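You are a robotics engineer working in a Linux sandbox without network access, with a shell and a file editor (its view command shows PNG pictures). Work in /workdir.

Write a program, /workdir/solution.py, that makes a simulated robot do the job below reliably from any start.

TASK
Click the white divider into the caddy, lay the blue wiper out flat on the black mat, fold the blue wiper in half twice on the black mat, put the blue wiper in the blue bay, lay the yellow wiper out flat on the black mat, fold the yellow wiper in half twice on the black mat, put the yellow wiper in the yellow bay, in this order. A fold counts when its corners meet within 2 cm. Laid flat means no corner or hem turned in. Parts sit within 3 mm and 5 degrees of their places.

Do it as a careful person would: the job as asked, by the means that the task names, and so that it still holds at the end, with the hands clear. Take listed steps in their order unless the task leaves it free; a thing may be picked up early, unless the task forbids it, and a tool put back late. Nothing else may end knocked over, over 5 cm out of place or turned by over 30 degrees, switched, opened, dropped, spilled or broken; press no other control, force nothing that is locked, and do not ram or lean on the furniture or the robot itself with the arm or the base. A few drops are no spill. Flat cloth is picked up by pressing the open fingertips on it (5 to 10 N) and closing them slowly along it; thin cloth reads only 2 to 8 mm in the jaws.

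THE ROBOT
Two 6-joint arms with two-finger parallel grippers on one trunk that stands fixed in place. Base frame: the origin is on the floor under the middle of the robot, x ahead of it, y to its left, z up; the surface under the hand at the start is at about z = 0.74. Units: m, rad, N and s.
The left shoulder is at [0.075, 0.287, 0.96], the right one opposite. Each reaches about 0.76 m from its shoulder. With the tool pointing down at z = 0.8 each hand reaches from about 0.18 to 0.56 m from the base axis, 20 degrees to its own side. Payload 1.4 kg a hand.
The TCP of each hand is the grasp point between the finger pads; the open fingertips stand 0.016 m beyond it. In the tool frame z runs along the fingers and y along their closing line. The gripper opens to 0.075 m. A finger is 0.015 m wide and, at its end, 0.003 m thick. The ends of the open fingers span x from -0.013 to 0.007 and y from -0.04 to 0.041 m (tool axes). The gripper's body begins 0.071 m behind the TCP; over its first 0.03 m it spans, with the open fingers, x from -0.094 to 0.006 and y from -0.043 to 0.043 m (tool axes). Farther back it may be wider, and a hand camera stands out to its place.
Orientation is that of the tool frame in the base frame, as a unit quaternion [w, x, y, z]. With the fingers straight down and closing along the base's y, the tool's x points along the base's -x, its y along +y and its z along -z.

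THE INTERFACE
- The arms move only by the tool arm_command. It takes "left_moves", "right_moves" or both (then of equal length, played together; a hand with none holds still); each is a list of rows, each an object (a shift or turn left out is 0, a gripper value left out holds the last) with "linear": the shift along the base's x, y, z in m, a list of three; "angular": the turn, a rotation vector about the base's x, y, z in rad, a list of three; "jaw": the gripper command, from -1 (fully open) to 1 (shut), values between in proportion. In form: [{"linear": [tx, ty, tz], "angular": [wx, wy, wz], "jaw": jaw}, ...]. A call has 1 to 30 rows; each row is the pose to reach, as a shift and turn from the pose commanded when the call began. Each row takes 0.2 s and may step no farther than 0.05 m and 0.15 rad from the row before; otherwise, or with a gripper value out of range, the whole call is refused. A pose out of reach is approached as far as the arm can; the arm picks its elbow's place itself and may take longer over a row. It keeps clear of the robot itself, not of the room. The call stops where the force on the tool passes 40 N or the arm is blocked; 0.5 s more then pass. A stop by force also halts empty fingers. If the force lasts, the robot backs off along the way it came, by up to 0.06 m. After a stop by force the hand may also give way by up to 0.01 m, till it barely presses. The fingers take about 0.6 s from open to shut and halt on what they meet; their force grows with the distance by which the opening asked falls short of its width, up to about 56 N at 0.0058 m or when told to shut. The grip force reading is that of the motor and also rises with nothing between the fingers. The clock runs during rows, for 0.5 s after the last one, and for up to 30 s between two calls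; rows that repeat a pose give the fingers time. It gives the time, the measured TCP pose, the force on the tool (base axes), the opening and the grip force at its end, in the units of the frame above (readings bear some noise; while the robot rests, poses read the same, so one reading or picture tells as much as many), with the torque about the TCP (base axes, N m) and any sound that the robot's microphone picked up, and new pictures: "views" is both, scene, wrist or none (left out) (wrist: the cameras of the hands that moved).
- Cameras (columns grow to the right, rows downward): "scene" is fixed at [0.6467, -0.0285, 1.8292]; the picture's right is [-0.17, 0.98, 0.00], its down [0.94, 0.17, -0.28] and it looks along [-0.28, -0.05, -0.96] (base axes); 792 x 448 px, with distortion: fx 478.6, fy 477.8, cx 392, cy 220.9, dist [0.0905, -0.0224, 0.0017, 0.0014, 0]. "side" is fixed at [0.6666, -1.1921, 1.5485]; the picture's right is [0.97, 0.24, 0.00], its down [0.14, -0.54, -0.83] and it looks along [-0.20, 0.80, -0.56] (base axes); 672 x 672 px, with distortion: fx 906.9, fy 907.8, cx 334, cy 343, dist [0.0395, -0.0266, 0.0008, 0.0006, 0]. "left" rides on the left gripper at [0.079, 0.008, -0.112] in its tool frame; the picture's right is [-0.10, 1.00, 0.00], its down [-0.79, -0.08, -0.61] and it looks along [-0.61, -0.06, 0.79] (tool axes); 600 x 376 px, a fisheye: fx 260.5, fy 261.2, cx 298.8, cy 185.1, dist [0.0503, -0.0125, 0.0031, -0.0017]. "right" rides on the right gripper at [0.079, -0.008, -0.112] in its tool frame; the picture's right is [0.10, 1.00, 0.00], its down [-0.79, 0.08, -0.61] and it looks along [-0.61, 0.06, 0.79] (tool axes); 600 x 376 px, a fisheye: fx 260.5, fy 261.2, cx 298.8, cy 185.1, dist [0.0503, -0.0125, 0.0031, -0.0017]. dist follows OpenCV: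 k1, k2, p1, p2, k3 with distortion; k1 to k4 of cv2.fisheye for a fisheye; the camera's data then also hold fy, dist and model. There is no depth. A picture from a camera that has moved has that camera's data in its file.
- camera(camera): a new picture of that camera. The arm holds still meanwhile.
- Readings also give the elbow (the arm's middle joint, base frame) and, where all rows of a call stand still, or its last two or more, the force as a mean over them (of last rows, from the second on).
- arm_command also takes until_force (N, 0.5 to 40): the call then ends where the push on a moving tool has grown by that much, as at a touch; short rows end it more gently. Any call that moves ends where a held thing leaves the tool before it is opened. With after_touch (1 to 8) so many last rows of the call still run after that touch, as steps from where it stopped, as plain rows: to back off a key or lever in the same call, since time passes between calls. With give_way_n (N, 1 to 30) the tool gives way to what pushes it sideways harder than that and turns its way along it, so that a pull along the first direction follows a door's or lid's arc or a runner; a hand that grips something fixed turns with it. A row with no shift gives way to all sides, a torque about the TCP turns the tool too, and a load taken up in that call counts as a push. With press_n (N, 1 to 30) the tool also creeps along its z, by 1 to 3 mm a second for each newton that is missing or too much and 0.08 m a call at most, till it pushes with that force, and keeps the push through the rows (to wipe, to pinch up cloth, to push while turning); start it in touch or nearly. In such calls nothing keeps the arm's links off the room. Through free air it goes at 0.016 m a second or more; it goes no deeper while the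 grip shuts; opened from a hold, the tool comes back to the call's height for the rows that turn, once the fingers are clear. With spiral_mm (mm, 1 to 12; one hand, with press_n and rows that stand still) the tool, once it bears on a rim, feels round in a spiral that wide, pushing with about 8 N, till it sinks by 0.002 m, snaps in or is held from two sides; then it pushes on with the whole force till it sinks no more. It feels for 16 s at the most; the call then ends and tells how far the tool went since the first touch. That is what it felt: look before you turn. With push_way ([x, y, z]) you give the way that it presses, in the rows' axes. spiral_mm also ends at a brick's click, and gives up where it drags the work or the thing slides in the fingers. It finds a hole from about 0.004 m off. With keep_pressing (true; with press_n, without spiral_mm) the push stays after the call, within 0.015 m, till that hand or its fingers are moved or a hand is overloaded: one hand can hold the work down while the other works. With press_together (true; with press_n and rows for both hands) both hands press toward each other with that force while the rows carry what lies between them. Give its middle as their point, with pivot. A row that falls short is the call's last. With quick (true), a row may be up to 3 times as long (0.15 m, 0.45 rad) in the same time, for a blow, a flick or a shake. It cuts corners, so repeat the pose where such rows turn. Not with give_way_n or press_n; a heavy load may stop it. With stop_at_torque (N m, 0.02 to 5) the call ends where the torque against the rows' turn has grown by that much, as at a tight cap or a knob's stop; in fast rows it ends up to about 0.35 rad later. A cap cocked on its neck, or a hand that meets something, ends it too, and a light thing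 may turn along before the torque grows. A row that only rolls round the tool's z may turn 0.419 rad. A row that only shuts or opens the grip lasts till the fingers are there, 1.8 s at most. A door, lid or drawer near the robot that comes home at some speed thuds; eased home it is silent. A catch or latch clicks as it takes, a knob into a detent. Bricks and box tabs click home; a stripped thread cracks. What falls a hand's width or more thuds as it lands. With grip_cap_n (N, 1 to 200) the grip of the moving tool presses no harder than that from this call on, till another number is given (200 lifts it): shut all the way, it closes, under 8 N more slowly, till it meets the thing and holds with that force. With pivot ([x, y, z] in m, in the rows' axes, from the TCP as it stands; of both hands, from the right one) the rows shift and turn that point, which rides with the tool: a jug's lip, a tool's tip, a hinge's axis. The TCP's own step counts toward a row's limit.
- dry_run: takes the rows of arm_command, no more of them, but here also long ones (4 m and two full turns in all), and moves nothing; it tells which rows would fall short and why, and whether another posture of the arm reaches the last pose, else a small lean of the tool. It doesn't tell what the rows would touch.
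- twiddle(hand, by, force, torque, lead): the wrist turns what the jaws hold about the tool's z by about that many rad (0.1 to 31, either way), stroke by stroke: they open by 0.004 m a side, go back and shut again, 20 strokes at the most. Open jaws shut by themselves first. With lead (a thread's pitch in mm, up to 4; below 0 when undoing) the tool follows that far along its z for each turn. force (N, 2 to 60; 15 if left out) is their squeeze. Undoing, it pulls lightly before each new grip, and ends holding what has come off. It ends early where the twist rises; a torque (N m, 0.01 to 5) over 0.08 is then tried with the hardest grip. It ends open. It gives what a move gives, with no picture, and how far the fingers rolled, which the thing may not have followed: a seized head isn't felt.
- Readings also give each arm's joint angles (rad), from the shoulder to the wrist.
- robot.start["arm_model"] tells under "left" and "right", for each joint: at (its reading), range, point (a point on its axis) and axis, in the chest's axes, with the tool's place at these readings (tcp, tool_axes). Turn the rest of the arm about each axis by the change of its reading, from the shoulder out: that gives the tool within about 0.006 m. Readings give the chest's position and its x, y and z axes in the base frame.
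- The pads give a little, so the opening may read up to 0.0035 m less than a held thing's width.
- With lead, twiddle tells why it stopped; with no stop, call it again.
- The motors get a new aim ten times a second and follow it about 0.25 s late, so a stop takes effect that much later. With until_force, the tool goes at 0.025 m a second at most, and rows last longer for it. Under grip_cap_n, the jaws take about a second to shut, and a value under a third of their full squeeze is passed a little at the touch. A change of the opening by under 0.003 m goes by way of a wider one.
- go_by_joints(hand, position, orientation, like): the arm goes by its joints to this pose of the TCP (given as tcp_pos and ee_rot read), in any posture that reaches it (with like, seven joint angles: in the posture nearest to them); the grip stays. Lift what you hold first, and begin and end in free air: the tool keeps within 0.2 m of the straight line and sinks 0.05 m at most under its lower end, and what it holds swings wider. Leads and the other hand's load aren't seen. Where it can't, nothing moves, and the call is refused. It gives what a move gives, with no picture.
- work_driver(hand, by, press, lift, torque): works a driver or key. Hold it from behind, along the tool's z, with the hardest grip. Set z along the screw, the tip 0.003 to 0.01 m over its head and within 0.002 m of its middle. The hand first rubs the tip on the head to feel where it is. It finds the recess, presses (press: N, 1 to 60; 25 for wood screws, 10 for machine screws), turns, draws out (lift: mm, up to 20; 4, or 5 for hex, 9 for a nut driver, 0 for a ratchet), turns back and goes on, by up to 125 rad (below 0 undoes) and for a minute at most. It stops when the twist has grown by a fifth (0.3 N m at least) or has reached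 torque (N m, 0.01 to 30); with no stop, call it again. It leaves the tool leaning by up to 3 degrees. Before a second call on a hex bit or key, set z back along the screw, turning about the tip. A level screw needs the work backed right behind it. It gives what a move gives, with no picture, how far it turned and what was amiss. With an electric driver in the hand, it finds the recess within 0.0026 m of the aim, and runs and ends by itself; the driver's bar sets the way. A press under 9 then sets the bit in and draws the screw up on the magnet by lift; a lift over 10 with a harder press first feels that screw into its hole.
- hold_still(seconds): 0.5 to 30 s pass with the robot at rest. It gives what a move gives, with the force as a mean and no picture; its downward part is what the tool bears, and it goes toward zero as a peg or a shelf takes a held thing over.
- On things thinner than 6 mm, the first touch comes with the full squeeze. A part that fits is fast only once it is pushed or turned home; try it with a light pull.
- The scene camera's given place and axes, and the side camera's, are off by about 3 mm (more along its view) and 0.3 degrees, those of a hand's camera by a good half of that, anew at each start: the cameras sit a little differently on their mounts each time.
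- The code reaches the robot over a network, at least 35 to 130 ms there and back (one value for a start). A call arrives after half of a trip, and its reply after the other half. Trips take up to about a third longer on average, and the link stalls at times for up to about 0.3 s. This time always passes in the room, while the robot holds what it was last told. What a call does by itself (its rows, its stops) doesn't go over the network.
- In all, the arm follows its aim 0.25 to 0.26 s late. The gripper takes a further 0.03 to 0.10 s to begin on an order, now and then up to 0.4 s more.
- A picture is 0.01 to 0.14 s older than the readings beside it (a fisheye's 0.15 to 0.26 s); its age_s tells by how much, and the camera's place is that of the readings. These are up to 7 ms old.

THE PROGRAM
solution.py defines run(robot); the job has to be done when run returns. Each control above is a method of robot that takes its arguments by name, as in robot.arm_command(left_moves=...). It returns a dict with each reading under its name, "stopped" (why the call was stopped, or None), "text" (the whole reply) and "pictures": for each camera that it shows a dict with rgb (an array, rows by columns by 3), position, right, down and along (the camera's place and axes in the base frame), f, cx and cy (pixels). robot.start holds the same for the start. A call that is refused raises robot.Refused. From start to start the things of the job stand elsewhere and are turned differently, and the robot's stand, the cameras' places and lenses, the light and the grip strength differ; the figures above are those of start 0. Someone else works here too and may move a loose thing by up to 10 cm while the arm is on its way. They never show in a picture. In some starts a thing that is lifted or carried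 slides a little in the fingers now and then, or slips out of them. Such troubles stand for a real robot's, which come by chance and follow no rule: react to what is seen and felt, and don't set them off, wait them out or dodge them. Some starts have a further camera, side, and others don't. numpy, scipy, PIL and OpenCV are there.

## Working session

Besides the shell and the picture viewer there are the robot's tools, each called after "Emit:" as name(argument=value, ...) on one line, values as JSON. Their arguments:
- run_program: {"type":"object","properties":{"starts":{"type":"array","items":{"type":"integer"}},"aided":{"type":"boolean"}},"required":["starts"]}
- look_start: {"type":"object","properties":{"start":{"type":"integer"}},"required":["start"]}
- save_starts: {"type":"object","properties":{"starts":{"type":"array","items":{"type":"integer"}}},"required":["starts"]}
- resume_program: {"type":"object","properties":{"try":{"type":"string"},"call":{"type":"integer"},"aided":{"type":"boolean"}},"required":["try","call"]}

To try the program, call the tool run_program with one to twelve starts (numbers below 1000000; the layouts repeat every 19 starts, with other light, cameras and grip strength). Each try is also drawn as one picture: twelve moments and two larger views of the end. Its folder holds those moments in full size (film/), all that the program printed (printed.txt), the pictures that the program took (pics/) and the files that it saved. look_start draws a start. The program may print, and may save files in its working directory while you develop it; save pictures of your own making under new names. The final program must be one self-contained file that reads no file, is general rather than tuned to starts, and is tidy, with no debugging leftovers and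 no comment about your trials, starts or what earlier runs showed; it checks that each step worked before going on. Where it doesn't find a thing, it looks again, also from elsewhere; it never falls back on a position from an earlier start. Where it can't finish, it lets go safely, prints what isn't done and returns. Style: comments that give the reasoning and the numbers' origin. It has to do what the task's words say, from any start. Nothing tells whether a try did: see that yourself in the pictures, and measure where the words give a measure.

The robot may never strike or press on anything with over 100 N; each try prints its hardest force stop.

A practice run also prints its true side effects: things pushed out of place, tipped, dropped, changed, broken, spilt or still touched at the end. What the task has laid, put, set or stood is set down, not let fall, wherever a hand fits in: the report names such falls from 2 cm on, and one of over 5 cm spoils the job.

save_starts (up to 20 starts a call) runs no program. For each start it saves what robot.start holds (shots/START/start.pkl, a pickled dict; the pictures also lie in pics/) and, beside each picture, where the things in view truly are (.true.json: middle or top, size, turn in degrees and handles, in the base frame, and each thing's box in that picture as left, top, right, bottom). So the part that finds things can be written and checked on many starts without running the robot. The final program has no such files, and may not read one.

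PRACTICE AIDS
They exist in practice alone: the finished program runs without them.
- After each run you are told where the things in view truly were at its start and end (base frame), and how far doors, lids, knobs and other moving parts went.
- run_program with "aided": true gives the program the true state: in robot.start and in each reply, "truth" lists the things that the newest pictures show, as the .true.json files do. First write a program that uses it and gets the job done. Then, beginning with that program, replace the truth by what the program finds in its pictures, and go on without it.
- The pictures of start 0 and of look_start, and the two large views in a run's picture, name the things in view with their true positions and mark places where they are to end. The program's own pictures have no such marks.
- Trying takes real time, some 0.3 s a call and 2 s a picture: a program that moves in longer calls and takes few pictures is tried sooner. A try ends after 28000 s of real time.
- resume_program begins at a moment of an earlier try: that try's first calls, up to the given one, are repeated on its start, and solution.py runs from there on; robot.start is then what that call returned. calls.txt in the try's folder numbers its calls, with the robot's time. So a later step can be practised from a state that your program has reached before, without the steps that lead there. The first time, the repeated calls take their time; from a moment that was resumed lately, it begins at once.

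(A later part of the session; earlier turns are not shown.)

View /workdir/tmp/a.png

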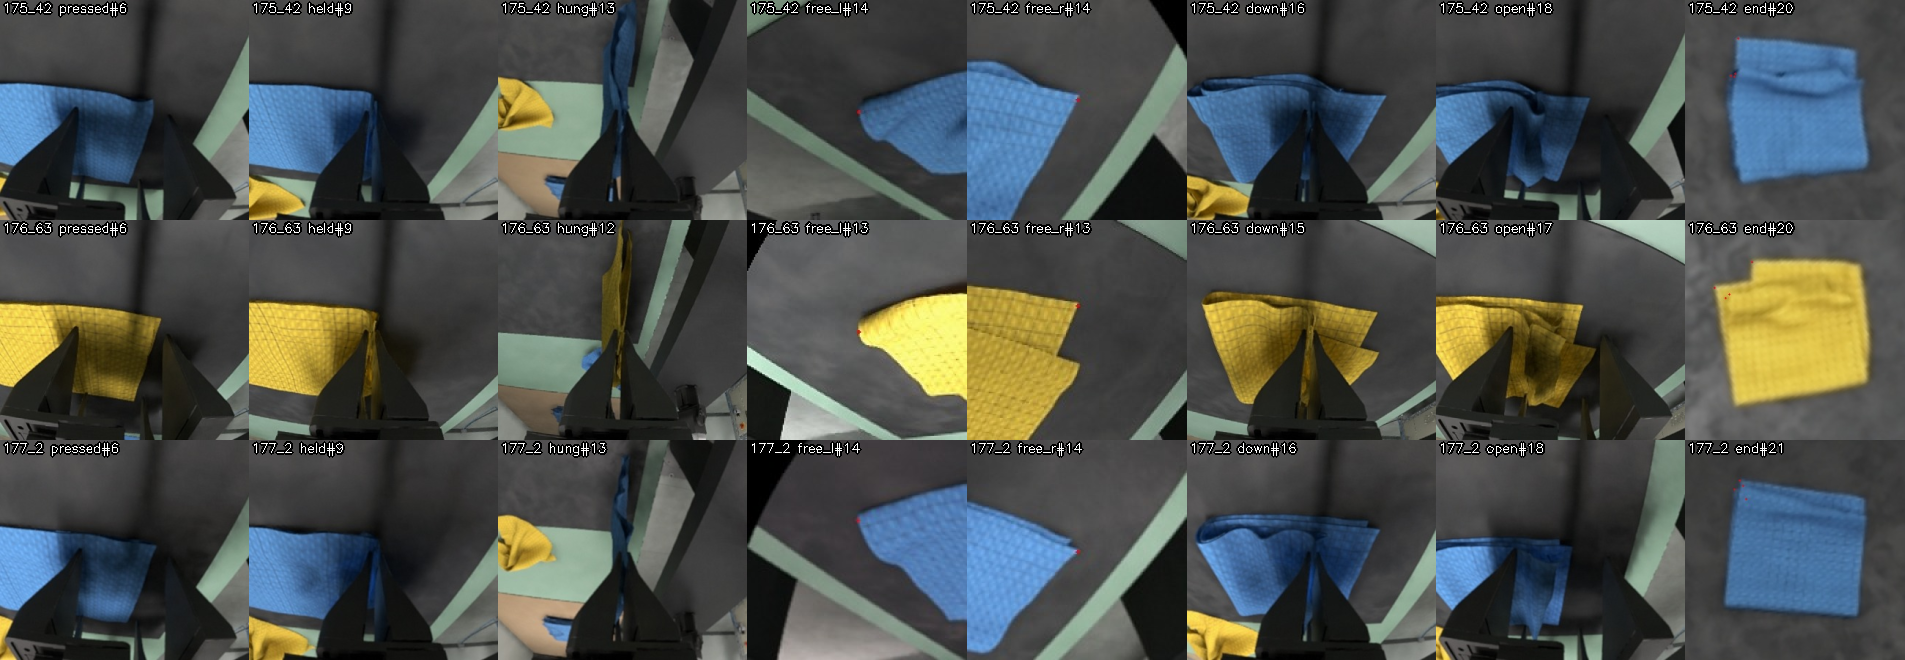

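```bash
cd /workdir && wc -l parts/* && cat parts/30_arms.py parts/40_bench.py
```

```text
  132 parts/10_geometry.py
   98 parts/20_landmarks.py
  328 parts/30_arms.py
  187 parts/40_bench.py
  202 parts/50_divider.py
  133 parts/60_outline.py
  174 parts/70_handling.py
  165 parts/75_flat.py
  129 parts/80_fold.py
  144 parts/85_stow.py
 1692 total
# ----------------------------------------------------------------------------------------------
# The arms. A pose is (place of the fingertips, orientation of the tool).
# ----------------------------------------------------------------------------------------------

HANDS = ("left", "right")
SIDE = {"left": 1, "right": -1}
TIP = np.array([-0.003, 0.0, 0.016])  # middle of the fingers' ends, from the TCP, in tool axes
OPEN = 0.075
POINT_DOWN = Rotation.from_matrix(np.diag([-1.0, 1.0, -1.0]))
# Link lengths and joint ranges, read off robot.start["arm_model"].
SHOULDER_OUT, SHOULDER_Z, UPPER_ARM, FOREARM, WRIST_LINK = 0.02, 0.96, 0.264, 0.2522, 0.074
WRIST_FROM_TCP = np.array([-0.0442, 0.0, -0.1665])
MOST_TWIST = 104  # the wrist rolls by 118 degrees either way; leaning the tool uses up the rest
# The hand's camera hangs under a tool that leans outward: at this tilt it clears the table by 2 cm.
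LOW_TILT = 38
TRAVEL_Z = TABLE_Z + 0.075  # the divider and a crumpled wiper stand up to 66 mm high


def tool(yaw, tilt=0.0):
    """Fingers down, closing across the heading yaw, their tips leaning that way by tilt."""
    return Rotation.from_euler("ZY", [yaw, -tilt], degrees=True) * POINT_DOWN


def yaw_and_tilt(turn):
    across, fingers = turn.as_matrix().T[1:]
    yaw = wrap(heading(across) - 90)
    return yaw, np.degrees(np.arctan2(fingers @ toward(yaw), -fingers[2]))


def hands_apart(poses):
    """Whether two grippers keep clear, each taken as 6 cm balls round body, camera and wrist."""
    balls = np.array([(-0.055, 0, -0.09), (0, 0, -0.09), (0.06, 0, -0.115), WRIST_FROM_TCP])
    one, other = (tip + turn.apply(balls - TIP) for tip, turn in poses)
    return norm(one[:, None] - other, axis=-1).min() > 0.12


class Hand:
    """One arm's reach, and what its camera has shown about the error of its readings."""

    # The error (rotation vector, shift) is taken as offsets of the six joints, plus the scene
    # camera's own offset, plus a part that changes over a hand's width, plus the gears' play.
    JOINT_SPREAD = np.radians([1.5, 2.5, 3.5, 4.0, 1.5, 2.5]) ** 2
    FRAME_SPREAD = np.diag([0.006] * 3 + [0.006] * 3) ** 2
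    LOCAL_SPREAD = np.diag([0.005] * 3 + [0.002] * 3) ** 2
    PLAY_SPREAD = np.diag([0.003] * 3 + [0.0015] * 3) ** 2

    def __init__(self, name, start):
        self.name = name
        self.base = at(start["arm_model"][name]["point"][0], SHOULDER_Z)
        self.sightings, self.weights = [], []

    def posture(self, tip, turn):
        """Inverse kinematics: least room to a joint's end (rad), the joints' axes and places."""
        axes = turn.as_matrix()
        wrist = tip + axes @ (WRIST_FROM_TCP - TIP)
        out = unit(at(wrist - self.base, 0))
        across = np.array([-out[1], out[0], 0.0])
        pitch = np.arctan2(axes[:, 2] @ out, axes[2, 2]) % (2 * np.pi)
        shoulder = self.base + SHOULDER_OUT * out
        knuckle = wrist - WRIST_LINK * (np.sin(pitch) * out + np.cos(pitch) * UP)
        span = knuckle - shoulder
        cosine = (span @ span - UPPER_ARM ** 2 - FOREARM ** 2) / (2 * UPPER_ARM * FOREARM)
        bend = np.arccos(min(max(cosine, -1), 1))
        lift = np.arctan2(span @ out, span[2]) - np.arctan2(FOREARM * np.sin(bend),
                                                            UPPER_ARM + FOREARM * np.cos(bend))
        elbow = shoulder + UPPER_ARM * (np.sin(lift) * out + np.cos(lift) * UP)
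        swing = np.sin(pitch) * UP - np.cos(pitch) * out
        # The elbow reads 0.24 rad when straight; it is kept 0.3 rad short of that singularity.
        room = min(bend - 0.3, 2.814 - bend, 2.059 - lift, 1.535 + lift,
                   1.535 - abs(pitch - lift - bend - 0.24),
                   2.059 - np.arccos(min(max(-axes[:, 0] @ swing, -1), 1)))
        return (room, np.array([UP, across, across, across, swing, axes[:, 2]]),
                np.array([self.base, shoulder, elbow, knuckle, wrist, wrist]))

    def bearing(self, point):
        return heading(point - self.base)

    def least_tilt(self, tip, yaw, least=0):
        """The least tilt with which the fingertips reach a place, or None."""
        if self.bearing(tip) * SIDE[self.name] < -57:
            return None  # farther across, the forearm would meet the trunk
        if abs(yaw - self.bearing(tip)) > MOST_TWIST:
            return None
        most = min(80, LOW_TILT + 250 * max(tip[2] - TABLE_Z - 0.01, 0))
        error = self.error(tip, tool(yaw, least))
        read_tip, undo = tip - error[3:], Rotation.from_rotvec(-error[:3])
        for tilt in np.arange(min(least, most), most + 1, 2):
            if self.posture(read_tip, undo * tool(yaw, tilt))[0] > 0.13:
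                return tilt
        return None

    def pose(self, tip, yaw, least=0):
        tilt = self.least_tilt(tip, yaw, least)
        return tip, tool(yaw, max(least, LOW_TILT) if tilt is None else tilt)

    def leaning(self, tip, turn):
        """The pose with its fingertips leant outward just as far as the reach needs."""
        axis = toward(self.bearing(tip) - 90)
        for angle in np.radians(np.arange(0, 62, 2)):
            pose = tip, Rotation.from_rotvec(angle * axis) * turn
            if self.posture(*self.corrected(pose, -1))[0] > 0.13:
                break
        return pose

    def _features(self, tip, turn):
        _, axes, places = self.posture(tip, turn)
        jacobian = np.hstack([axes, np.cross(axes, tip - places)]).T
        return jacobian, np.concatenate([tip / 0.12, turn.as_matrix().ravel() / 1.2])

    def _kinship(self, a, b):
        near = np.exp(-0.5 * np.sum((a[1] - b[1]) ** 2))
        return (a[0] * self.JOINT_SPREAD) @ b[0].T + self.FRAME_SPREAD + near * self.LOCAL_SPREAD

    def error(self, tip, turn):
        """The expected error of the readings at a pose (Gaussian process regression)."""
        if not self.sightings:
            return np.zeros(6)
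        here = self._features(tip, turn)
        error = sum(self._kinship(here, s[0]) @ w for s, w in zip(self.sightings, self.weights))
        # The play stays as last seen so long as the hand has hardly moved.
        still = np.exp(-0.5 * np.sum((here[1] - self.sightings[-1][0][1]) ** 2) / 0.6 ** 2)
        return error + still * self.PLAY_SPREAD @ self.weights[-1]

    def learn(self, tip, turn, error, spread):
        self.sightings = self.sightings[-19:] + [(self._features(tip, turn), error, spread)]
        matrix = np.block([[self._kinship(a[0], b[0]) + (a is b) * (a[2] + self.PLAY_SPREAD)
                            for b in self.sightings] for a in self.sightings])
        errors = np.concatenate([s[1] for s in self.sightings])
        self.weights = np.linalg.solve(matrix, errors).reshape(-1, 6)

    def corrected(self, pose, sign):
        """From a read pose to the true one (sign 1), or back (sign -1)."""
        error = sign * self.error(*pose)
        return pose[0] + error[3:], Rotation.from_rotvec(error[:3]) * pose[1]


class Arms:
    """Moves the hands to true poses and gives pictures with true camera places."""

    def __init__(self, robot):
        self.robot, self.reply = robot, robot.start
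        self.hand = {name: Hand(name, robot.start) for name in HANDS}
        self.commanded = {name: self.read(name) for name in HANDS}
        self.landmarks = self.grey_patch = None
        self.tint = {}

    def read(self, name):
        w, x, y, z = self.reply[name + "_ee_rot"]
        turn = Rotation.from_quat([x, y, z, w])
        return self.reply[name + "_tcp_pos"] + turn.apply(TIP), turn

    def where(self, name):
        return self.hand[name].corrected(self.read(name), 1)

    def gap(self, name):
        return self.reply[name + "_finger_gap"]

    def squeeze(self, name):
        return self.reply[name + "_grasp_force"]

    def heard(self):
        return self.reply["text"].partition("heard:")[2].partition("\n")[0]

    def push(self, name):
        """How hard the hand bears on what is under it."""
        return self.reply.get(name + "_mean force", self.reply[name + "_force"])[2]

    def play(self, rows, views=None, **options):
        """Play each hand's rows of (fingertips, orientation, opening), given as they are read.

        Tells whether all of them were reached.
        """
        if "press_n" in options:
            options["push_way"] = [0, 0, -1]  # along leaning fingers it would skid
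        while all(rows.values()):
            call = dict(options)
            for name in rows:
                tip, turn = self.commanded[name]
                moves = call[name + "_moves"] = []
                for to, to_turn, gap in rows[name][:30]:
                    shift = to - to_turn.apply(TIP) - tip + turn.apply(TIP)
                    moves.append({"linear": shift.tolist(),
                                  "angular": (to_turn * turn.inv()).as_rotvec().tolist()})
                    if gap is not None:
                        moves[-1]["jaw"] = float(np.clip(1 - 2 * gap / OPEN, -1, 1))
                    self.commanded[name] = to, to_turn
                if views and len(rows[name]) <= 30:
                    call["views"] = views
            self.reply = self.robot.arm_command(**call)
            text = self.reply["text"]
            short = bool(self.reply["stopped"]) or "out of reach" in text
            if short or "press_n" in options:
                self.settle(rows)
            # Cloth that only settles in the jaws stops a call too; the caller checks its grip.
            stirred = re.search(r"stopped in row (\d+).*left the tool", text)
            if short and not stirred:
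                return False
            rows = {name: r[int(stirred[1]) if stirred else 30:] for name, r in rows.items()}
            if stirred and all(rows.values()):  # the arm was behind its rows when it stopped
                bridge = self.rows_through({name: r[0][:2] for name, r in rows.items()}, 0.2, None)
                rows = {name: bridge[name][:-1] + rows[name] for name in rows}
        return True

    def rows_through(self, ways, speed, gap):
        rows, last = {name: [] for name in ways}, dict(self.commanded)
        gaps = gap if isinstance(gap, dict) else dict.fromkeys(ways, gap)
        for stage in zip(*map(listed, ways.values())):
            goal = dict(zip(ways, stage))
            shift = {name: goal[name][0] - last[name][0] for name in ways}
            swing = {name: (goal[name][1] * last[name][1].inv()).as_rotvec() for name in ways}
            # A row lasts 0.2 s and may turn 0.15 rad.
            count = max(int(max(norm(shift[name]) / (0.2 * speed), norm(swing[name]) / 0.12))
                        for name in ways) + 1
            for name, share in itertools.product(ways, np.arange(1, count + 1) / count):
                rows[name].append((last[name][0] + share * shift[name],
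                                   Rotation.from_rotvec(share * swing[name]) * last[name][1],
                                   gaps[name]))
            last = goal
        return rows

    def move(self, ways, **options):
        """Move hands together through true poses: ways holds a pose or a list for each hand."""
        return self.glide({name: [self.hand[name].corrected(pose, -1) for pose in listed(way)]
                           for name, way in ways.items()}, **options)

    def glide(self, ways, speed=0.15, gap=None, rest=0, **options):
        """The same for poses as they are read; rest rows at the end let the arm catch up."""
        rows = self.rows_through(ways, speed, gap)
        if options.get("views"):
            rest = max(rest, 3)  # the arm and the picture are each a quarter of a second late
        return self.play({name: r + r[-1:] * rest for name, r in rows.items()}, **options)

    def travel(self, goals, **options):
        """Go to poses in arcs round the shoulders, high enough to pass over everything."""
        ways = {}
        for name, (goal, goal_turn) in goals.items():
            hand, ends = self.hand[name], (self.where(name), (goal, goal_turn))
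            floor = TRAVEL_Z if norm((goal - ends[0][0])[:2]) > 0.03 else 0
            ends = np.array([(hand.bearing(tip), norm((tip - hand.base)[:2]), max(tip[2], floor),
                              *yaw_and_tilt(turn)) for tip, turn in ends])
            ends[:, 3] = ends[:, 0] + np.clip(wrap(ends[:, 3] - ends[:, 0]), -MOST_TWIST, MOST_TWIST)
            ways[name] = [hand.leaning(at(hand.base + radius * toward(bearing), z), tool(yaw, tilt))
                          for bearing, radius, z, yaw, tilt in np.linspace(*ends, 5)]
            ways[name].append((goal, goal_turn))
        done = self.move(ways, speed=0.22, rest=1, **options)
        self.settle(goals)
        return done

    def untangle(self, name, tip, turn):
        """Let the robot find its own way to a pose, where a straight one has failed."""
        try:
            self.reply = self.robot.go_by_joints(hand=name, position=(tip - turn.apply(TIP)).tolist(),
                                                 orientation=np.roll(turn.as_quat(), 1).tolist())
        except self.robot.Refused as refusal:
            print(f"The {name} arm finds no way: {refusal}")
        self.settle([name])

    def stay(self, names, gaps, **options):
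        """Hold the pose for one row for each opening in gaps (None leaves the fingers be)."""
        return self.play({name: [(*self.commanded[name], gap) for gap in gaps] for name in names},
                         **options)

    def rise(self, names, height, **options):
        """Lift straight up, leaning the tool only where the reach needs it."""
        poses = {name: self.where(name) for name in names}
        done = self.move({name: self.hand[name].leaning(tip + height * UP, turn)
                          for name, (tip, turn) in poses.items()}, **options)
        self.settle(names)
        return done

    def settle(self, names):
        """In free air the arm rests where it is told: this sheds what pressing left unknown."""
        self.commanded.update({name: self.read(name) for name in names})

    def picture(self, camera):
        """The picture that came with the last move, or a new one, without its colour cast."""
        cam = self.reply["pictures"].pop(camera, None)
        cam = dict(cam or self.robot.camera(camera=camera)["pictures"][camera])
        cam["clear"] = np.ones(cam["rgb"].shape[:2], bool)
        if camera in HANDS:
            cam["clear"] = clear_of_gripper(cam, *self.read(camera), self.gap(camera))
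        if camera not in self.tint and self.grey_patch is not None:
            seen = sample(cam["rgb"] * cam["clear"][..., None], project(cam, self.grey_patch))
            grey = seen[(seen.min(-1) > 25) & (seen.min(-1) > 0.7 * seen.max(-1))]
            if len(grey) > 400:
                self.tint[camera] = np.float32(grey.mean() / grey.mean(0))
        cam["rgb"] = cam["rgb"] * self.tint.get(camera, np.ones(3, np.float32))
        return cam

    def look(self, name, landmarks=None):
        """A picture of the hand's camera at its true place; the hand learns from it."""
        cam, hand, (tip, turn) = self.picture(name), self.hand[name], self.read(name)
        guess = hand.error(tip, turn)
        edges = (landmarks or self.landmarks)(displaced(cam, guess, tip)["position"])
        # Unseen, the hand may be 6 degrees (30 pixels) off; later, a degree or two.
        angle, shift, reaches = 0.06, 0.012, (30, 20, 10, 5, 3, 3)
        if len(hand.sightings) > 1:
            angle, shift, reaches = 0.015, 0.006, (12, 7, 4, 3)
        error, information, fitted = fit_edges(lambda x: displaced(cam, x, tip), edge_layers(cam),
                                               edges, guess,
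                                               np.diag([angle] * 3 + [shift] * 3) ** 2, reaches)
        if len(fitted) >= 35:
            hand.learn(tip, turn, error, np.linalg.inv(information / 2 + np.eye(6) * 100))
        cam["located"] = len(fitted) >= 100
        if not cam["located"]:
            error = hand.error(tip, turn)
        cam["hand"] = tip + error[3:], Rotation.from_rotvec(error[:3]) * turn
        return displaced(cam, error, tip)


def clear_of_gripper(cam, tip, turn, gap):
    """The pixels of a hand's camera that lie inside its image circle and beside the gripper."""
    g = gap / 2
    # Hulls, in tool axes, that just cover a finger and the gripper's body in the picture.
    finger = np.array([(0.004, g - 0.001, 0.018), (0.004, g + 0.005, 0.018),
                       (0.008, g + 0.013, -0.03), (0.012, g + 0.021, -0.068),
                       (0.004, g + 0.02, -0.082), (-0.055, g - 0.002, -0.068),
                       (0.008, g - 0.001, -0.068)])
    body = [(0.008, s * y, z) for s in (1, -1)
            for y, z in ((0.044, -0.071), (0, -0.071), (0.04, -0.095), (0.03, -0.125))]
    clear = np.zeros(cam["rgb"].shape[:2], np.uint8)
    cv2.circle(clear, (round(cam["cx"]), round(cam["cy"])), clear.shape[1] // 2 - 2, 1, -1)
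    for solid in (finger, finger * [1, -1, 1], body):
        pixels = project(cam, tip + turn.apply(solid - TIP))
        cv2.fillConvexPoly(clear, cv2.convexHull(pixels.astype(np.int32)), 0)
    return clear > 0


# ----------------------------------------------------------------------------------------------
# The rigid things on the bench. Their sizes were measured on the parts themselves.
# ----------------------------------------------------------------------------------------------

MAT_SIZE, MAT_Z = (0.43, 0.40), TABLE_Z + 0.003
CADDY_SIZE, CADDY_FLOOR_Z, CADDY_RIM_Z = (0.374, 0.184), TABLE_Z + 0.004, TABLE_Z + 0.036
LABEL_SIZE, LABEL_Z = (0.15, 0.15), TABLE_Z + 0.007  # one on each bay's floor
BAYS = {"blue": -0.096, "yellow": 0.096}  # from the caddy's middle along its length
BENCH_LOW, BENCH_HIGH = (0.1, -0.85), (1.0, 0.8)  # a little more than the two arms can reach
PARKED = {name: (np.array([0.11, 0.57 * SIDE[name], 0.93]), tool(65 * SIDE[name]))
          for name in HANDS}  # beside the robot, where no arm hides the bench


def seek(view, score, angles):
    """Place, heading and value of the best match of a pattern of rectangles.

    score(mean) gives the pattern's value at each cell, where mean(image, size, ahead, aside)
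    is the image's mean over a rectangle that lies so far from the cell in the pattern's axes.
    """
    def mean(image, size, ahead=0.0, aside=0.0):
        cells = int(np.hypot(abs(ahead) + size[0] / 2, abs(aside) + size[1] / 2) / view.pitch) + 1
        x, y = np.mgrid[-cells:cells + 1, -cells:cells + 1] * view.pitch
        c, s, _ = toward(angle)
        inside = np.minimum(size[0] / 2 - np.abs(c * x + s * y - ahead),
                            size[1] / 2 - np.abs(c * y - s * x - aside))
        kernel = np.clip(inside / view.pitch + 0.5, 0, 1)
        return cv2.filter2D(image.astype(np.float32), -1, kernel / kernel.sum())

    best = (None, None, -np.inf)
    for angle in angles:
        value = score(mean)
        cell = np.unravel_index(value.argmax(), value.shape)
        if value[cell] > best[2]:
            best = (view.points[cell], float(angle), float(value[cell]))
    return best


def morph(mask, operation, cells):
    disc = cv2.getStructuringElement(cv2.MORPH_ELLIPSE, (2 * cells + 1,) * 2)
    return cv2.morphologyEx(mask.astype(np.uint8), operation, disc) > 0


def fit_level(cam, edges, middle, reaches=(6, 4, 3, 2)):
    """How far edges must be shifted and turned about middle to fit, and how many then do."""
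    def cam_of(x):
        return displaced(cam, -np.array([0, 0, x[2], x[0], x[1], 0]), middle + at(x, 0))

    x, _, fitted = fit_edges(cam_of, edge_layers(cam), edges, np.zeros(3),
                             np.diag([0.02, 0.02, 0.1]) ** 2, reaches)
    return at(x, 0), np.degrees(x[2]), fitted


class Bench:
    """Where the table top, the mat and the caddy are."""

    def __init__(self, cam):
        view = TopView(cam, BENCH_LOW, BENCH_HIGH, MAT_Z, 0.005)
        green = morph(greenish(view.rgb, 0.06) & view.seen, cv2.MORPH_OPEN, 2)
        if green.sum() * view.pitch ** 2 < 0.1:
            raise Trouble("the table top is not in view")
        dark = (view.rgb.max(-1) < 0.65 * np.median(view.rgb[green, 1])) & view.seen
        dark = np.where(coloured(view.rgb), 0.7, dark)  # a wiper may be lying on it
        rim = np.add(MAT_SIZE, 0.1)
        middle, angle, _ = seek(view, lambda mean: mean(dark, MAT_SIZE) + 2 * mean(green, rim)
                                - 2 * mean(green, MAT_SIZE), range(-90, 90, 3))
        shift, turn, fitted = fit_level(cam, self._mat_edges(middle, angle), middle)
        if len(fitted) < 80:  # of about 200 points round the mat
            raise Trouble("the mat is not in view")
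        self.mat, self.mat_angle = middle + shift, angle + turn
        self.mat_outline = rectangle(self.mat, *MAT_SIZE, self.mat_angle)
        self.table, table_edges = self._table(cam, view.points, green)
        self.fixed_edges = np.vstack([self._mat_edges(self.mat, self.mat_angle), *table_edges])
        self.caddy = self.caddy_angle = None
        self.empty_bays = list(BAYS)

    @staticmethod
    def _mat_edges(middle, angle):
        return edge_points(rectangle(middle, *MAT_SIZE, angle), False, GREEN_EDGE, 0.008)

    @staticmethod
    def _table(cam, points, green):
        """The outline of the table that the robot faces, and those of its sides that show."""
        spans = [values[counts > 0.25 * counts.max()][[0, -1]] for values, counts in
                 ((points[:, 0, 0], green.sum(1)), (points[0, :, 1], green.sum(0)))]
        outline = rectangle(at(np.mean(spans, 1), TABLE_Z), *np.ptp(spans, axis=1), 0)
        edges, sides = edge_points(outline, True, GREEN_EDGE, 0.015), []
        for quarter in range(4):
            side = edges[edges[:, 3:6] @ toward(90 * quarter) > 0.9]
            pivot = side[:, :3].mean(0)
            shift, turn, fitted = fit_level(cam, side, pivot)
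            spin = Rotation.from_euler("z", turn, degrees=True)
            side[:, :3] = pivot + shift + spin.apply(side[:, :3] - pivot)
            if len(fitted) >= 20:
                sides.append(side[fitted.min():fitted.max() + 1])
        return outline, sides

    def caddy_edges(self, middle, angle, eye):
        """The caddy's outline and its labels' borders, so far as the walls let eye see them."""
        middle = at(middle, LABEL_Z)
        walls = edge_points(rectangle(middle, *CADDY_SIZE, angle), False, GREEN_EDGE, 0.008)
        from_outside = ((eye - walls[:, :3]) * walls[:, 3:6]).sum(1) > 0
        walls[:, 2] = np.where(from_outside, TABLE_Z, CADDY_RIM_Z)
        bare = [middle + BAYS[colour] * toward(angle) for colour in self.empty_bays]
        labels = np.reshape([edge_points(rectangle(label, *LABEL_SIZE, angle), True, LABEL_EDGE, 0.005)
                             for label in bare], (-1, walls.shape[1]))
        at_rim = mix(labels[:, :3], eye, (CADDY_RIM_Z - LABEL_Z) / (eye[2] - LABEL_Z))
        in_sight = depth_inside(rectangle(middle, *CADDY_SIZE, angle), at_rim) > 0.007
        return np.vstack([walls, labels[in_sight]])

    def find_caddy(self, cam):
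        """The caddy is a frame of dark walls round two labels; it heads to the yellow one."""
        view = TopView(cam, BENCH_LOW, BENCH_HIGH, mix(TABLE_Z, CADDY_RIM_Z, 0.5), 0.005)
        light = np.log(view.rgb.max(-1) + 20)
        light[~view.seen] = np.median(light[view.seen])
        length, width = CADDY_SIZE

        def frame(mean):
            def wall(size, ahead, aside):
                inner, on, outer = (mean(light, size, ahead + d * np.sign(ahead),
                                         aside + d * np.sign(aside)) for d in (-0.04, -0.004, 0.02))
                return np.clip(np.minimum(inner, outer) - on, 0, 0.5)
            return sum(wall((0.008, 0.12), s * length / 2, 0) + wall((0.3, 0.008), 0, s * width / 2)
                       for s in (1, -1)) / 2

        middle, angle, value = seek(view, frame, range(-90, 90, 3))
        if value < 0.6:  # four plain walls give 1
            raise Trouble("the caddy is not in view")
        middle = at(middle, CADDY_FLOOR_Z)
        warmth = (view.rgb[..., 0] - view.rgb[..., 2]) * np.sign((view.points - middle)
                                                                 @ toward(angle))
        if warmth[depth_inside(rectangle(middle, *CADDY_SIZE, angle), view.points) > 0].sum() < 0:
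            angle = wrap(angle + 180)
        shift, turn, _ = fit_level(cam, self.caddy_edges(middle, angle, cam["position"]), middle)
        self.caddy, self.caddy_angle = middle + shift, angle + turn

    def caddy_outline(self):
        return rectangle(self.caddy, *CADDY_SIZE, self.caddy_angle)

    def bay(self, colour):
        return self.caddy + toward(self.caddy_angle) * BAYS[colour]

    def ground(self, point):
        if depth_inside(self.caddy_outline(), point) > 0:
            return LABEL_Z
        return MAT_Z if depth_inside(self.mat_outline, point) > 0 else TABLE_Z

    def caddy_landmarks(self, eye):
        return self.caddy_edges(self.caddy, self.caddy_angle, eye)

    def landmarks(self, eye):
        return np.vstack([self.fixed_edges, self.caddy_landmarks(eye)])


class Workplace:
    """The arms together with what they know of the bench."""

    def __init__(self, robot):
        self.arms = Arms(robot)
        self.bench = Bench(self.overview())
        self.arms.grey_patch = TopView.grid(self.bench.mat - 0.14, self.bench.mat + 0.14, MAT_Z,
                                            0.005)
        cam = self.overview()  # now without its colour cast
        self.bench = Bench(cam)
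        self.bench.find_caddy(cam)
        self.arms.landmarks = self.bench.landmarks

    def park(self, names=HANDS, views=None):
        away = {name: PARKED[name] for name in names
                if norm(self.arms.where(name)[0] - PARKED[name][0]) > 0.05}
        if away and not self.arms.travel(away, views=views):
            for name, pose in away.items():
                if not self.arms.travel({name: pose}):
                    self.arms.untangle(name, *pose)

    def overview(self):
        self.park(views="scene")
        return self.arms.picture("scene")

    def viewpoints(self, name):
        """Pictures in which to seek a thing: the scene camera's, then a hand's from high up."""
        yield self.overview()
        for yaw in (0, -45 * SIDE[name], 30 * SIDE[name]):
            tip = at(self.arms.hand[name].base + 0.3 * toward(yaw), TABLE_Z + 0.2)
            self.arms.travel({name: (tip, tool(yaw))}, gap=OPEN, views="wrist")
            yield self.arms.look(name)
```

```bash
cd /workdir && cat parts/70_handling.py parts/80_fold.py
```

```text
# ----------------------------------------------------------------------------------------------
# Handling cloth with the fingertips.
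# ----------------------------------------------------------------------------------------------

PINCH = 0.04  # the least opening that gathers a ridge tall enough to hold
MARGIN = 0.016  # nearer to a hem, a closing finger slides off it
HOVER = 0.07  # from here a hand's camera sees both the cloth and enough landmarks
BITE = 0.028  # of a hem, this much makes a loop that holds, yet springs flat when let go


def lean(turn, way, angle):
    """The orientation with the wrist swung toward the heading way."""
    return Rotation.from_rotvec(toward(way + 90) * np.radians(angle)) * turn


class Scoop:
    """A grip on an edge: one finger pins the cloth, the other sweeps the edge up against it."""

    def __init__(self, pin, out, yaw, tilt, bite=BITE):
        self.pin, self.out, self.yaw, self.tilt = pin, out, yaw, tilt
        self.gap = bite + 0.012
        self.shut = pin, tool(yaw, tilt)

    def pose(self, misses):
        """Rolled by 2 degrees, the sweeping finger stands a ply lower than the other. A miss
        means that it rode over the edge, or else that the other did not pin: try both ways."""
        return (self.pin + toward(self.out) * self.gap / 2,
                lean(self.shut[1], self.out, (2, 4, 0.5)[misses % 3]))


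class Handling:
    """The moves from which a wiper's steps are made."""

    PLIES = 1

    def __init__(self, work, colour):
        self.work, self.arms, self.bench, self.colour = work, work.arms, work.bench, colour
        self.hand = work.arms.hand
        self.outline = self.other = self.doubted = None
        self.misses = dict.fromkeys(HANDS, 0)

    def see(self):
        for cam in self.work.viewpoints("left"):
            self.outline = Outline.find(cam, self.bench, self.colour)
            self.other = Outline.find(cam, self.bench, "yellow") if self.colour == "blue" else None
            if self.outline:
                return self.outline
        raise Trouble("it is nowhere to be seen")

    def on_mat(self, wish, length, width):
        """The place nearest to wish for a piece this size: on the mat, clear of the other wiper."""
        places = TopView.grid(wish - 0.25, wish + 0.25, MAT_Z, 0.005).reshape(-1, 3)
        corners = places[:, None] + rectangle(np.zeros(3), length, width, 0)
        lack = np.maximum(0.02 - depth_inside(self.bench.mat_outline, corners).min(1), 0)
        if self.other:
            clear = np.abs(self.other.points[::4, :2] - places[:, None, :2]) - (length / 2, width / 2)
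            lack += 0.5 * np.maximum(0.04 - clear.max(-1).min(-1), 0)
        return places[np.argmin(norm(places - wish, axis=1) + 6 * lack)]

    def lies_on_mat(self, quad):
        return depth_inside(self.bench.mat_outline, quad.corners).min() > 0.002

    def surface(self, point):
        return at(point, self.bench.ground(point) + PLY * (self.PLIES - 0.5))

    def still_there(self, cam, point):
        """Whether a hand's camera shows the cloth round a point as the outline has it."""
        view = TopView(cam, point - 0.04, point + 0.04, self.outline.view.z, 0.001)
        expected = sample(self.outline.mask.astype(np.float32), self.outline.view.cell(view.points))
        _, found = hue(view, self.colour)  # in the hand's shadow it falls to a third
        missing, extra = (morph(wrong & view.seen, cv2.MORPH_OPEN, 3).sum() / (view.seen.sum() + 1)
                          for wrong in ((found < 0.2) & (expected > 0.5),
                                        (found > 0.6) & (expected < 0.5)))
        print("TEST still", round(missing, 2), round(extra, 2))
        # Seen aslant, a heap also covers ground behind it. If the next overview shows the wiper
        # where it was, the alarm is not believed again.
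        unmoved = self.doubted is not None and norm(self.doubted - self.outline.middle) < 0.004
        if unmoved or (missing < 0.1 and extra < 0.2):
            return True
        self.doubted = self.outline.middle
        return False

    def touch(self, poses, gap, force):
        """Set the open fingertips on the cloth and press."""
        arms = self.arms
        over = {name: self.hand[name].leaning(tip + HOVER * UP, turn)
                for name, (tip, turn) in poses.items()}
        need(arms.travel(over, gap=gap, views="wrist"), "a hand could not get there")
        for name, (tip, _) in poses.items():
            cam = arms.look(name)
            need(self.outline is None or self.still_there(cam, tip), "it has been moved")
        down = {name: [self.hand[name].leaning(tip + height * UP, turn) for height in (0.015, 0.002)]
                for name, (tip, turn) in poses.items()}
        need(arms.move(down, speed=0.06), "a hand was blocked")
        arms.stay(poses, [None] * 4, press_n=force)

    def pinch(self, poses):
        self.touch(poses, PINCH, 7)
        self.arms.stay(poses, [PINCH * 2 / 3, PINCH / 3, 0, 0], press_n=7)
        self.tighten(poses)
        self.check_grip(poses)

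    def scoop(self, grips, hold=0.0, force=8):
        arms, rows = self.arms, {}
        self.touch({name: grip.pose(self.misses[name]) for name, grip in grips.items()},
                   {name: grip.gap for name, grip in grips.items()}, force)
        DEBUG("pressed", self, grips)
        for name, grip in grips.items():
            tip, turn = arms.commanded[name]
            rows[name] = [(tip - toward(grip.out) * 0.45 * (grip.gap - gap), turn, gap)
                          for gap in (*np.linspace(grip.gap, hold, 6)[1:], hold)]
        arms.play(rows, press_n=force)
        if not hold:
            self.tighten(grips)
        DEBUG("scooped", self, grips)
        self.misses.update({name: (self.misses[name] + 1) * (not self.holds(name)) for name in grips})
        self.check_grip(grips)

    def tighten(self, names):
        """Fingers that rub on the mat are slow: give them time to reach their full squeeze."""
        if min(map(self.arms.squeeze, names)) < 25:
            self.arms.stay(names, [0, 0])

    def holds(self, name):
        """Shut on a ridge of cloth the jaws read 2 mm, and under 0.5 mm on nothing."""
        return self.arms.gap(name) > 0.0005

    def check_grip(self, names):
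        need(all(map(self.holds, names)), "it is not in the fingers")

    def carry(self, ways, **options):
        need(self.arms.move(ways, **options), "a hand could not go on")
        self.check_grip(ways)

    def let_go(self, names, gap=0.05):
        self.arms.stay(names, [gap / 2, gap, gap])
        self.arms.rise(names, 0.05)

    def put_down(self):
        """Lower whatever a hand still holds to the bench, and free the hands."""
        arms = self.arms
        poses = {name: arms.where(name) for name in HANDS}
        busy = [name for name in HANDS if norm(poses[name][0] - PARKED[name][0]) > 0.05]
        holding = [name for name in busy if arms.gap(name) < 0.02
                   and poses[name][0][2] > TABLE_Z + 0.03]
        if holding:
            shift = self.bench.mat[0] - 0.07 - np.mean([poses[name][0][0] for name in holding])
            arms.move({name: self.hand[name].leaning(at(poses[name][0] + [shift, 0, 0], MAT_Z + 0.015),
                                                     tool(yaw_and_tilt(poses[name][1])[0], 15))
                       for name in holding}, speed=0.1)
        if busy:
            arms.stay(busy, [0.02, 0.05, 0.05])
            arms.rise(busy, HOVER)

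    def slide(self, paths, twists=0.0, gap=0.01):
        """Press lightly and push the cloth along: it clings to the pads more than to the mat."""
        ways = {}
        for name, path in paths.items():
            yaws = self.hand[name].bearing(np.mean(path, 0)) + twists * np.ones(len(path))
            ways[name] = [self.hand[name].pose(self.surface(place), yaw, 10)
                          for place, yaw in zip(path, yaws)]
        self.touch({name: way[0] for name, way in ways.items()}, gap, 3)
        sunk = {name: (self.arms.where(name)[0] - way[0][0]) * UP for name, way in ways.items()}
        self.arms.move({name: [(tip + sunk[name], turn) for tip, turn in way[1:]]
                        for name, way in ways.items()}, speed=0.05, press_n=3, rest=1)
        self.arms.rise(paths, HOVER)

    def turn(self, middle, goal, spots, angle):
        """Slide the whole wiper round by angle and its middle to goal, with a hand on each spot."""
        self.slide({name: [mix(middle, goal, share) + spun(spot - middle, share * angle)
                           for share in np.linspace(0, 1, 7)] for name, spot in zip(HANDS, spots)},
                   np.linspace(-angle, angle, 7) / 2, gap=0.03)


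class FirstFold(Handling):
    """Lift the flat wiper by the middles of its side hems: its halves then hang equally long."""

    def run(self):
        quad = Quad(self.see())
        DEBUG("flat", self, quad)
        middles = {"left": quad.corners[2:].mean(0), "right": quad.corners[:2].mean(0)}
        across = heading(middles["left"] - middles["right"])
        self.pinch({name: self.hand[name].pose(
            self.surface(middles[name] - SIDE[name] * MARGIN * toward(across)),
            across - 90 - 90 * SIDE[name], 15) for name in HANDS})
        drop = WIPER_SIDE / 2 - 0.01
        crease = self.on_mat(SecondFold.PLACE - [0.02, 0, 0], WIPER_SIDE / 2, WIPER_SIDE)
        crease[0] -= WIPER_SIDE / 4 - 0.01

        def path(*stations):
            return {name: [self.hand[name].leaning(
                crease + [ahead, SIDE[name] * (WIPER_SIDE / 2 - MARGIN + 0.004), height],
                tool(-90 * SIDE[name], 15)) for ahead, height in stations] for name in HANDS}

        self.arms.rise(HANDS, 0.06, speed=0.08)
        self.carry(path((drop + 0.07, drop + 0.02)), speed=0.08, rest=4)
        DEBUG("hung1", self)
        self.carry(path((drop + 0.035, drop - 0.015), (drop - 0.03, drop - 0.04), (0.01, 0.014),
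                        (0, 0.007)), speed=0.07)
        self.let_go(HANDS, 0.035)
        self.check()

    def check(self):
        """Corners that miss each other by 2 cm lengthen the strip by that, or widen it by half."""
        quad = Quad(self.see())
        print("TEST fold1", round(self.outline.share, 3), (quad.sides * 1e3).round(), (quad.bluntness * 1e3).round(), round(quad.waviness * 1e3))
        DEBUG("fold1", self, quad)
        across = 2 * (quad.sides[::2].max() - WIPER_SIDE / 2 + PLY)
        need(np.hypot(max(across, 0), quad.sides[1] - WIPER_SIDE) < 0.02 and self.outline.share > 0.45,
             "the corners of the first fold do not meet")


class SecondFold(Handling):
    """Hang the strip from one end, lay its lower half down, and come back with the upper half.

    So the held end stays the same side up, and the hands can see the corners that they aim for.
    """

    PLIES = 2
    PLACE, ANGLE = np.array([0.44, -0.03, MAT_Z]), 0  # here both hands reach all of it
    WIDE = 0.072
    # The grippers' bodies stick out toward each other: their tilts must add up to 50 degrees.
    TILT = {"left": 38, "right": 15}
    INSET = {"left": MARGIN, "right": 0.024}

    def run(self):
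        quad = self.line_up()
        self.take(quad)
        self.lay(quad)
        self.check()

    def line_up(self):
        """Turn the strip clockwise to lie ahead, with its open side on the right."""
        wish = np.maximum(self.PLACE, self.bench.mat - [1, 0.04, 1])  # room beside the caddy
        place = self.on_mat(wish, WIPER_SIDE, WIPER_SIDE / 2)
        for _ in range(4):
            quad = Quad(self.see())
            angle = quad.angle + 90 * (quad.sides[1] > quad.sides[0])
            DEBUG("strip", self, quad)
            if abs(angle - self.ANGLE) < 7 and np.all(abs(quad.middle - place) < (0.015, 0.02, 1)):
                return quad
            spots = quad.middle + spun([[0.07, 0.04, 0], [-0.09, -0.04, 0]], angle)
            self.turn(quad.middle, place, spots, self.ANGLE - angle)
        raise Trouble("the strip cannot be turned")

    def spot(self, name, corner, angle, ahead, height):
        return at(corner, MAT_Z) + spun([ahead, -SIDE[name] * self.INSET[name], height], angle)

    def path(self, corners, *stations):
        angle = heading(corners[0] - corners[1]) - 90
        return {name: [self.hand[name].leaning(self.spot(name, corner, angle, *station),
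                                               tool(angle - 90 * SIDE[name], self.TILT[name]))
                       for station in stations] for name, corner in zip(HANDS, corners)}

    def take(self, quad):
        self.scoop({name: Scoop(self.spot(name, corner, quad.angle, P["bite"], PLY), quad.angle + 180,
                                quad.angle - 90 * SIDE[name], self.TILT[name], P["bite"])
                    for name, corner in zip(HANDS, quad.corners[[3, 0]])}, force=P["F"])
        DEBUG("held", self, quad)

    def lying_corner(self, name, guess):
        """The lying end's corner on a hand's side, as that hand's camera shows it."""
        cam = self.arms.look(name)
        view = TopView(cam, guess - 0.07, guess + (0.04, 0.07, 0), MAT_Z + PLY, 0.001)
        points = view.points[morph(cloth_mask(view, self.colour), cv2.MORPH_OPEN, 1)]
        need(len(points) > 100, "the lying end is not in view")
        corner = points[np.argmax(points @ [-1, SIDE[name], 0])]
        print("TEST free", name, ((corner - guess) * 1e3).round())
        DEBUG("free", self, cam, name, corner)
        return corner

    def lay(self, quad):
        arms, half, drop = self.arms, WIPER_SIDE / 2, WIPER_SIDE - P["bite"]
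        ends = rectangle(self.on_mat(at((0.42, quad.middle[1]), MAT_Z), half + 0.1, half),
                         half, quad.sides[3], 0)[[3, 0]]
        arms.rise(HANDS, 0.02, speed=0.06)
        above = quad.middle[0] - ends[0][0]
        self.carry(self.path(ends, (above - 0.03, 0.13), (above - 0.03, drop + 0.03), (-0.06, drop + 0.025)),
                   speed=0.08, rest=5)
        DEBUG("hung", self)
        self.carry(self.path(ends, (-0.02, drop - 0.005), (0.05, drop - 0.035), (half + 0.015, drop - half + 0.015),
                             (half - 0.02, drop - half + 0.005)), speed=0.07, views="wrist")
        arms.settle(HANDS)
        ends = [self.lying_corner(name, end) for name, end in zip(HANDS, ends)]
        ends[0] = ends[1] + unit(ends[0] - ends[1]) * quad.sides[3]
        ahead = P["bite"] - P["over"]
        self.carry(self.path(ends, (ahead + 0.03, 0.065), (ahead + 0.006, 0.035), (ahead, P["low"])),
                   speed=0.06, rest=2)
        DEBUG("down", self)
        arms.play({name: [(tip - [gap / 2, 0, 0], turn, gap) for gap in (0.015, 0.03, 0.045, 0.06, 0.07, 0.07)]
                   for name, (tip, turn) in arms.commanded.items()})
        DEBUG("open", self)
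        arms.rise(HANDS, HOVER)

    def check(self):
        quad = Quad(self.see())
        DEBUG("fold2", self, quad)
        need(quad.sides.max() < P["most"] and self.outline.share > 0.2, "the corners of the second fold do not meet")


P = dict(F=12, bite=0.056, over=0.008, low=0.012, most=0.158, tries=5)
```

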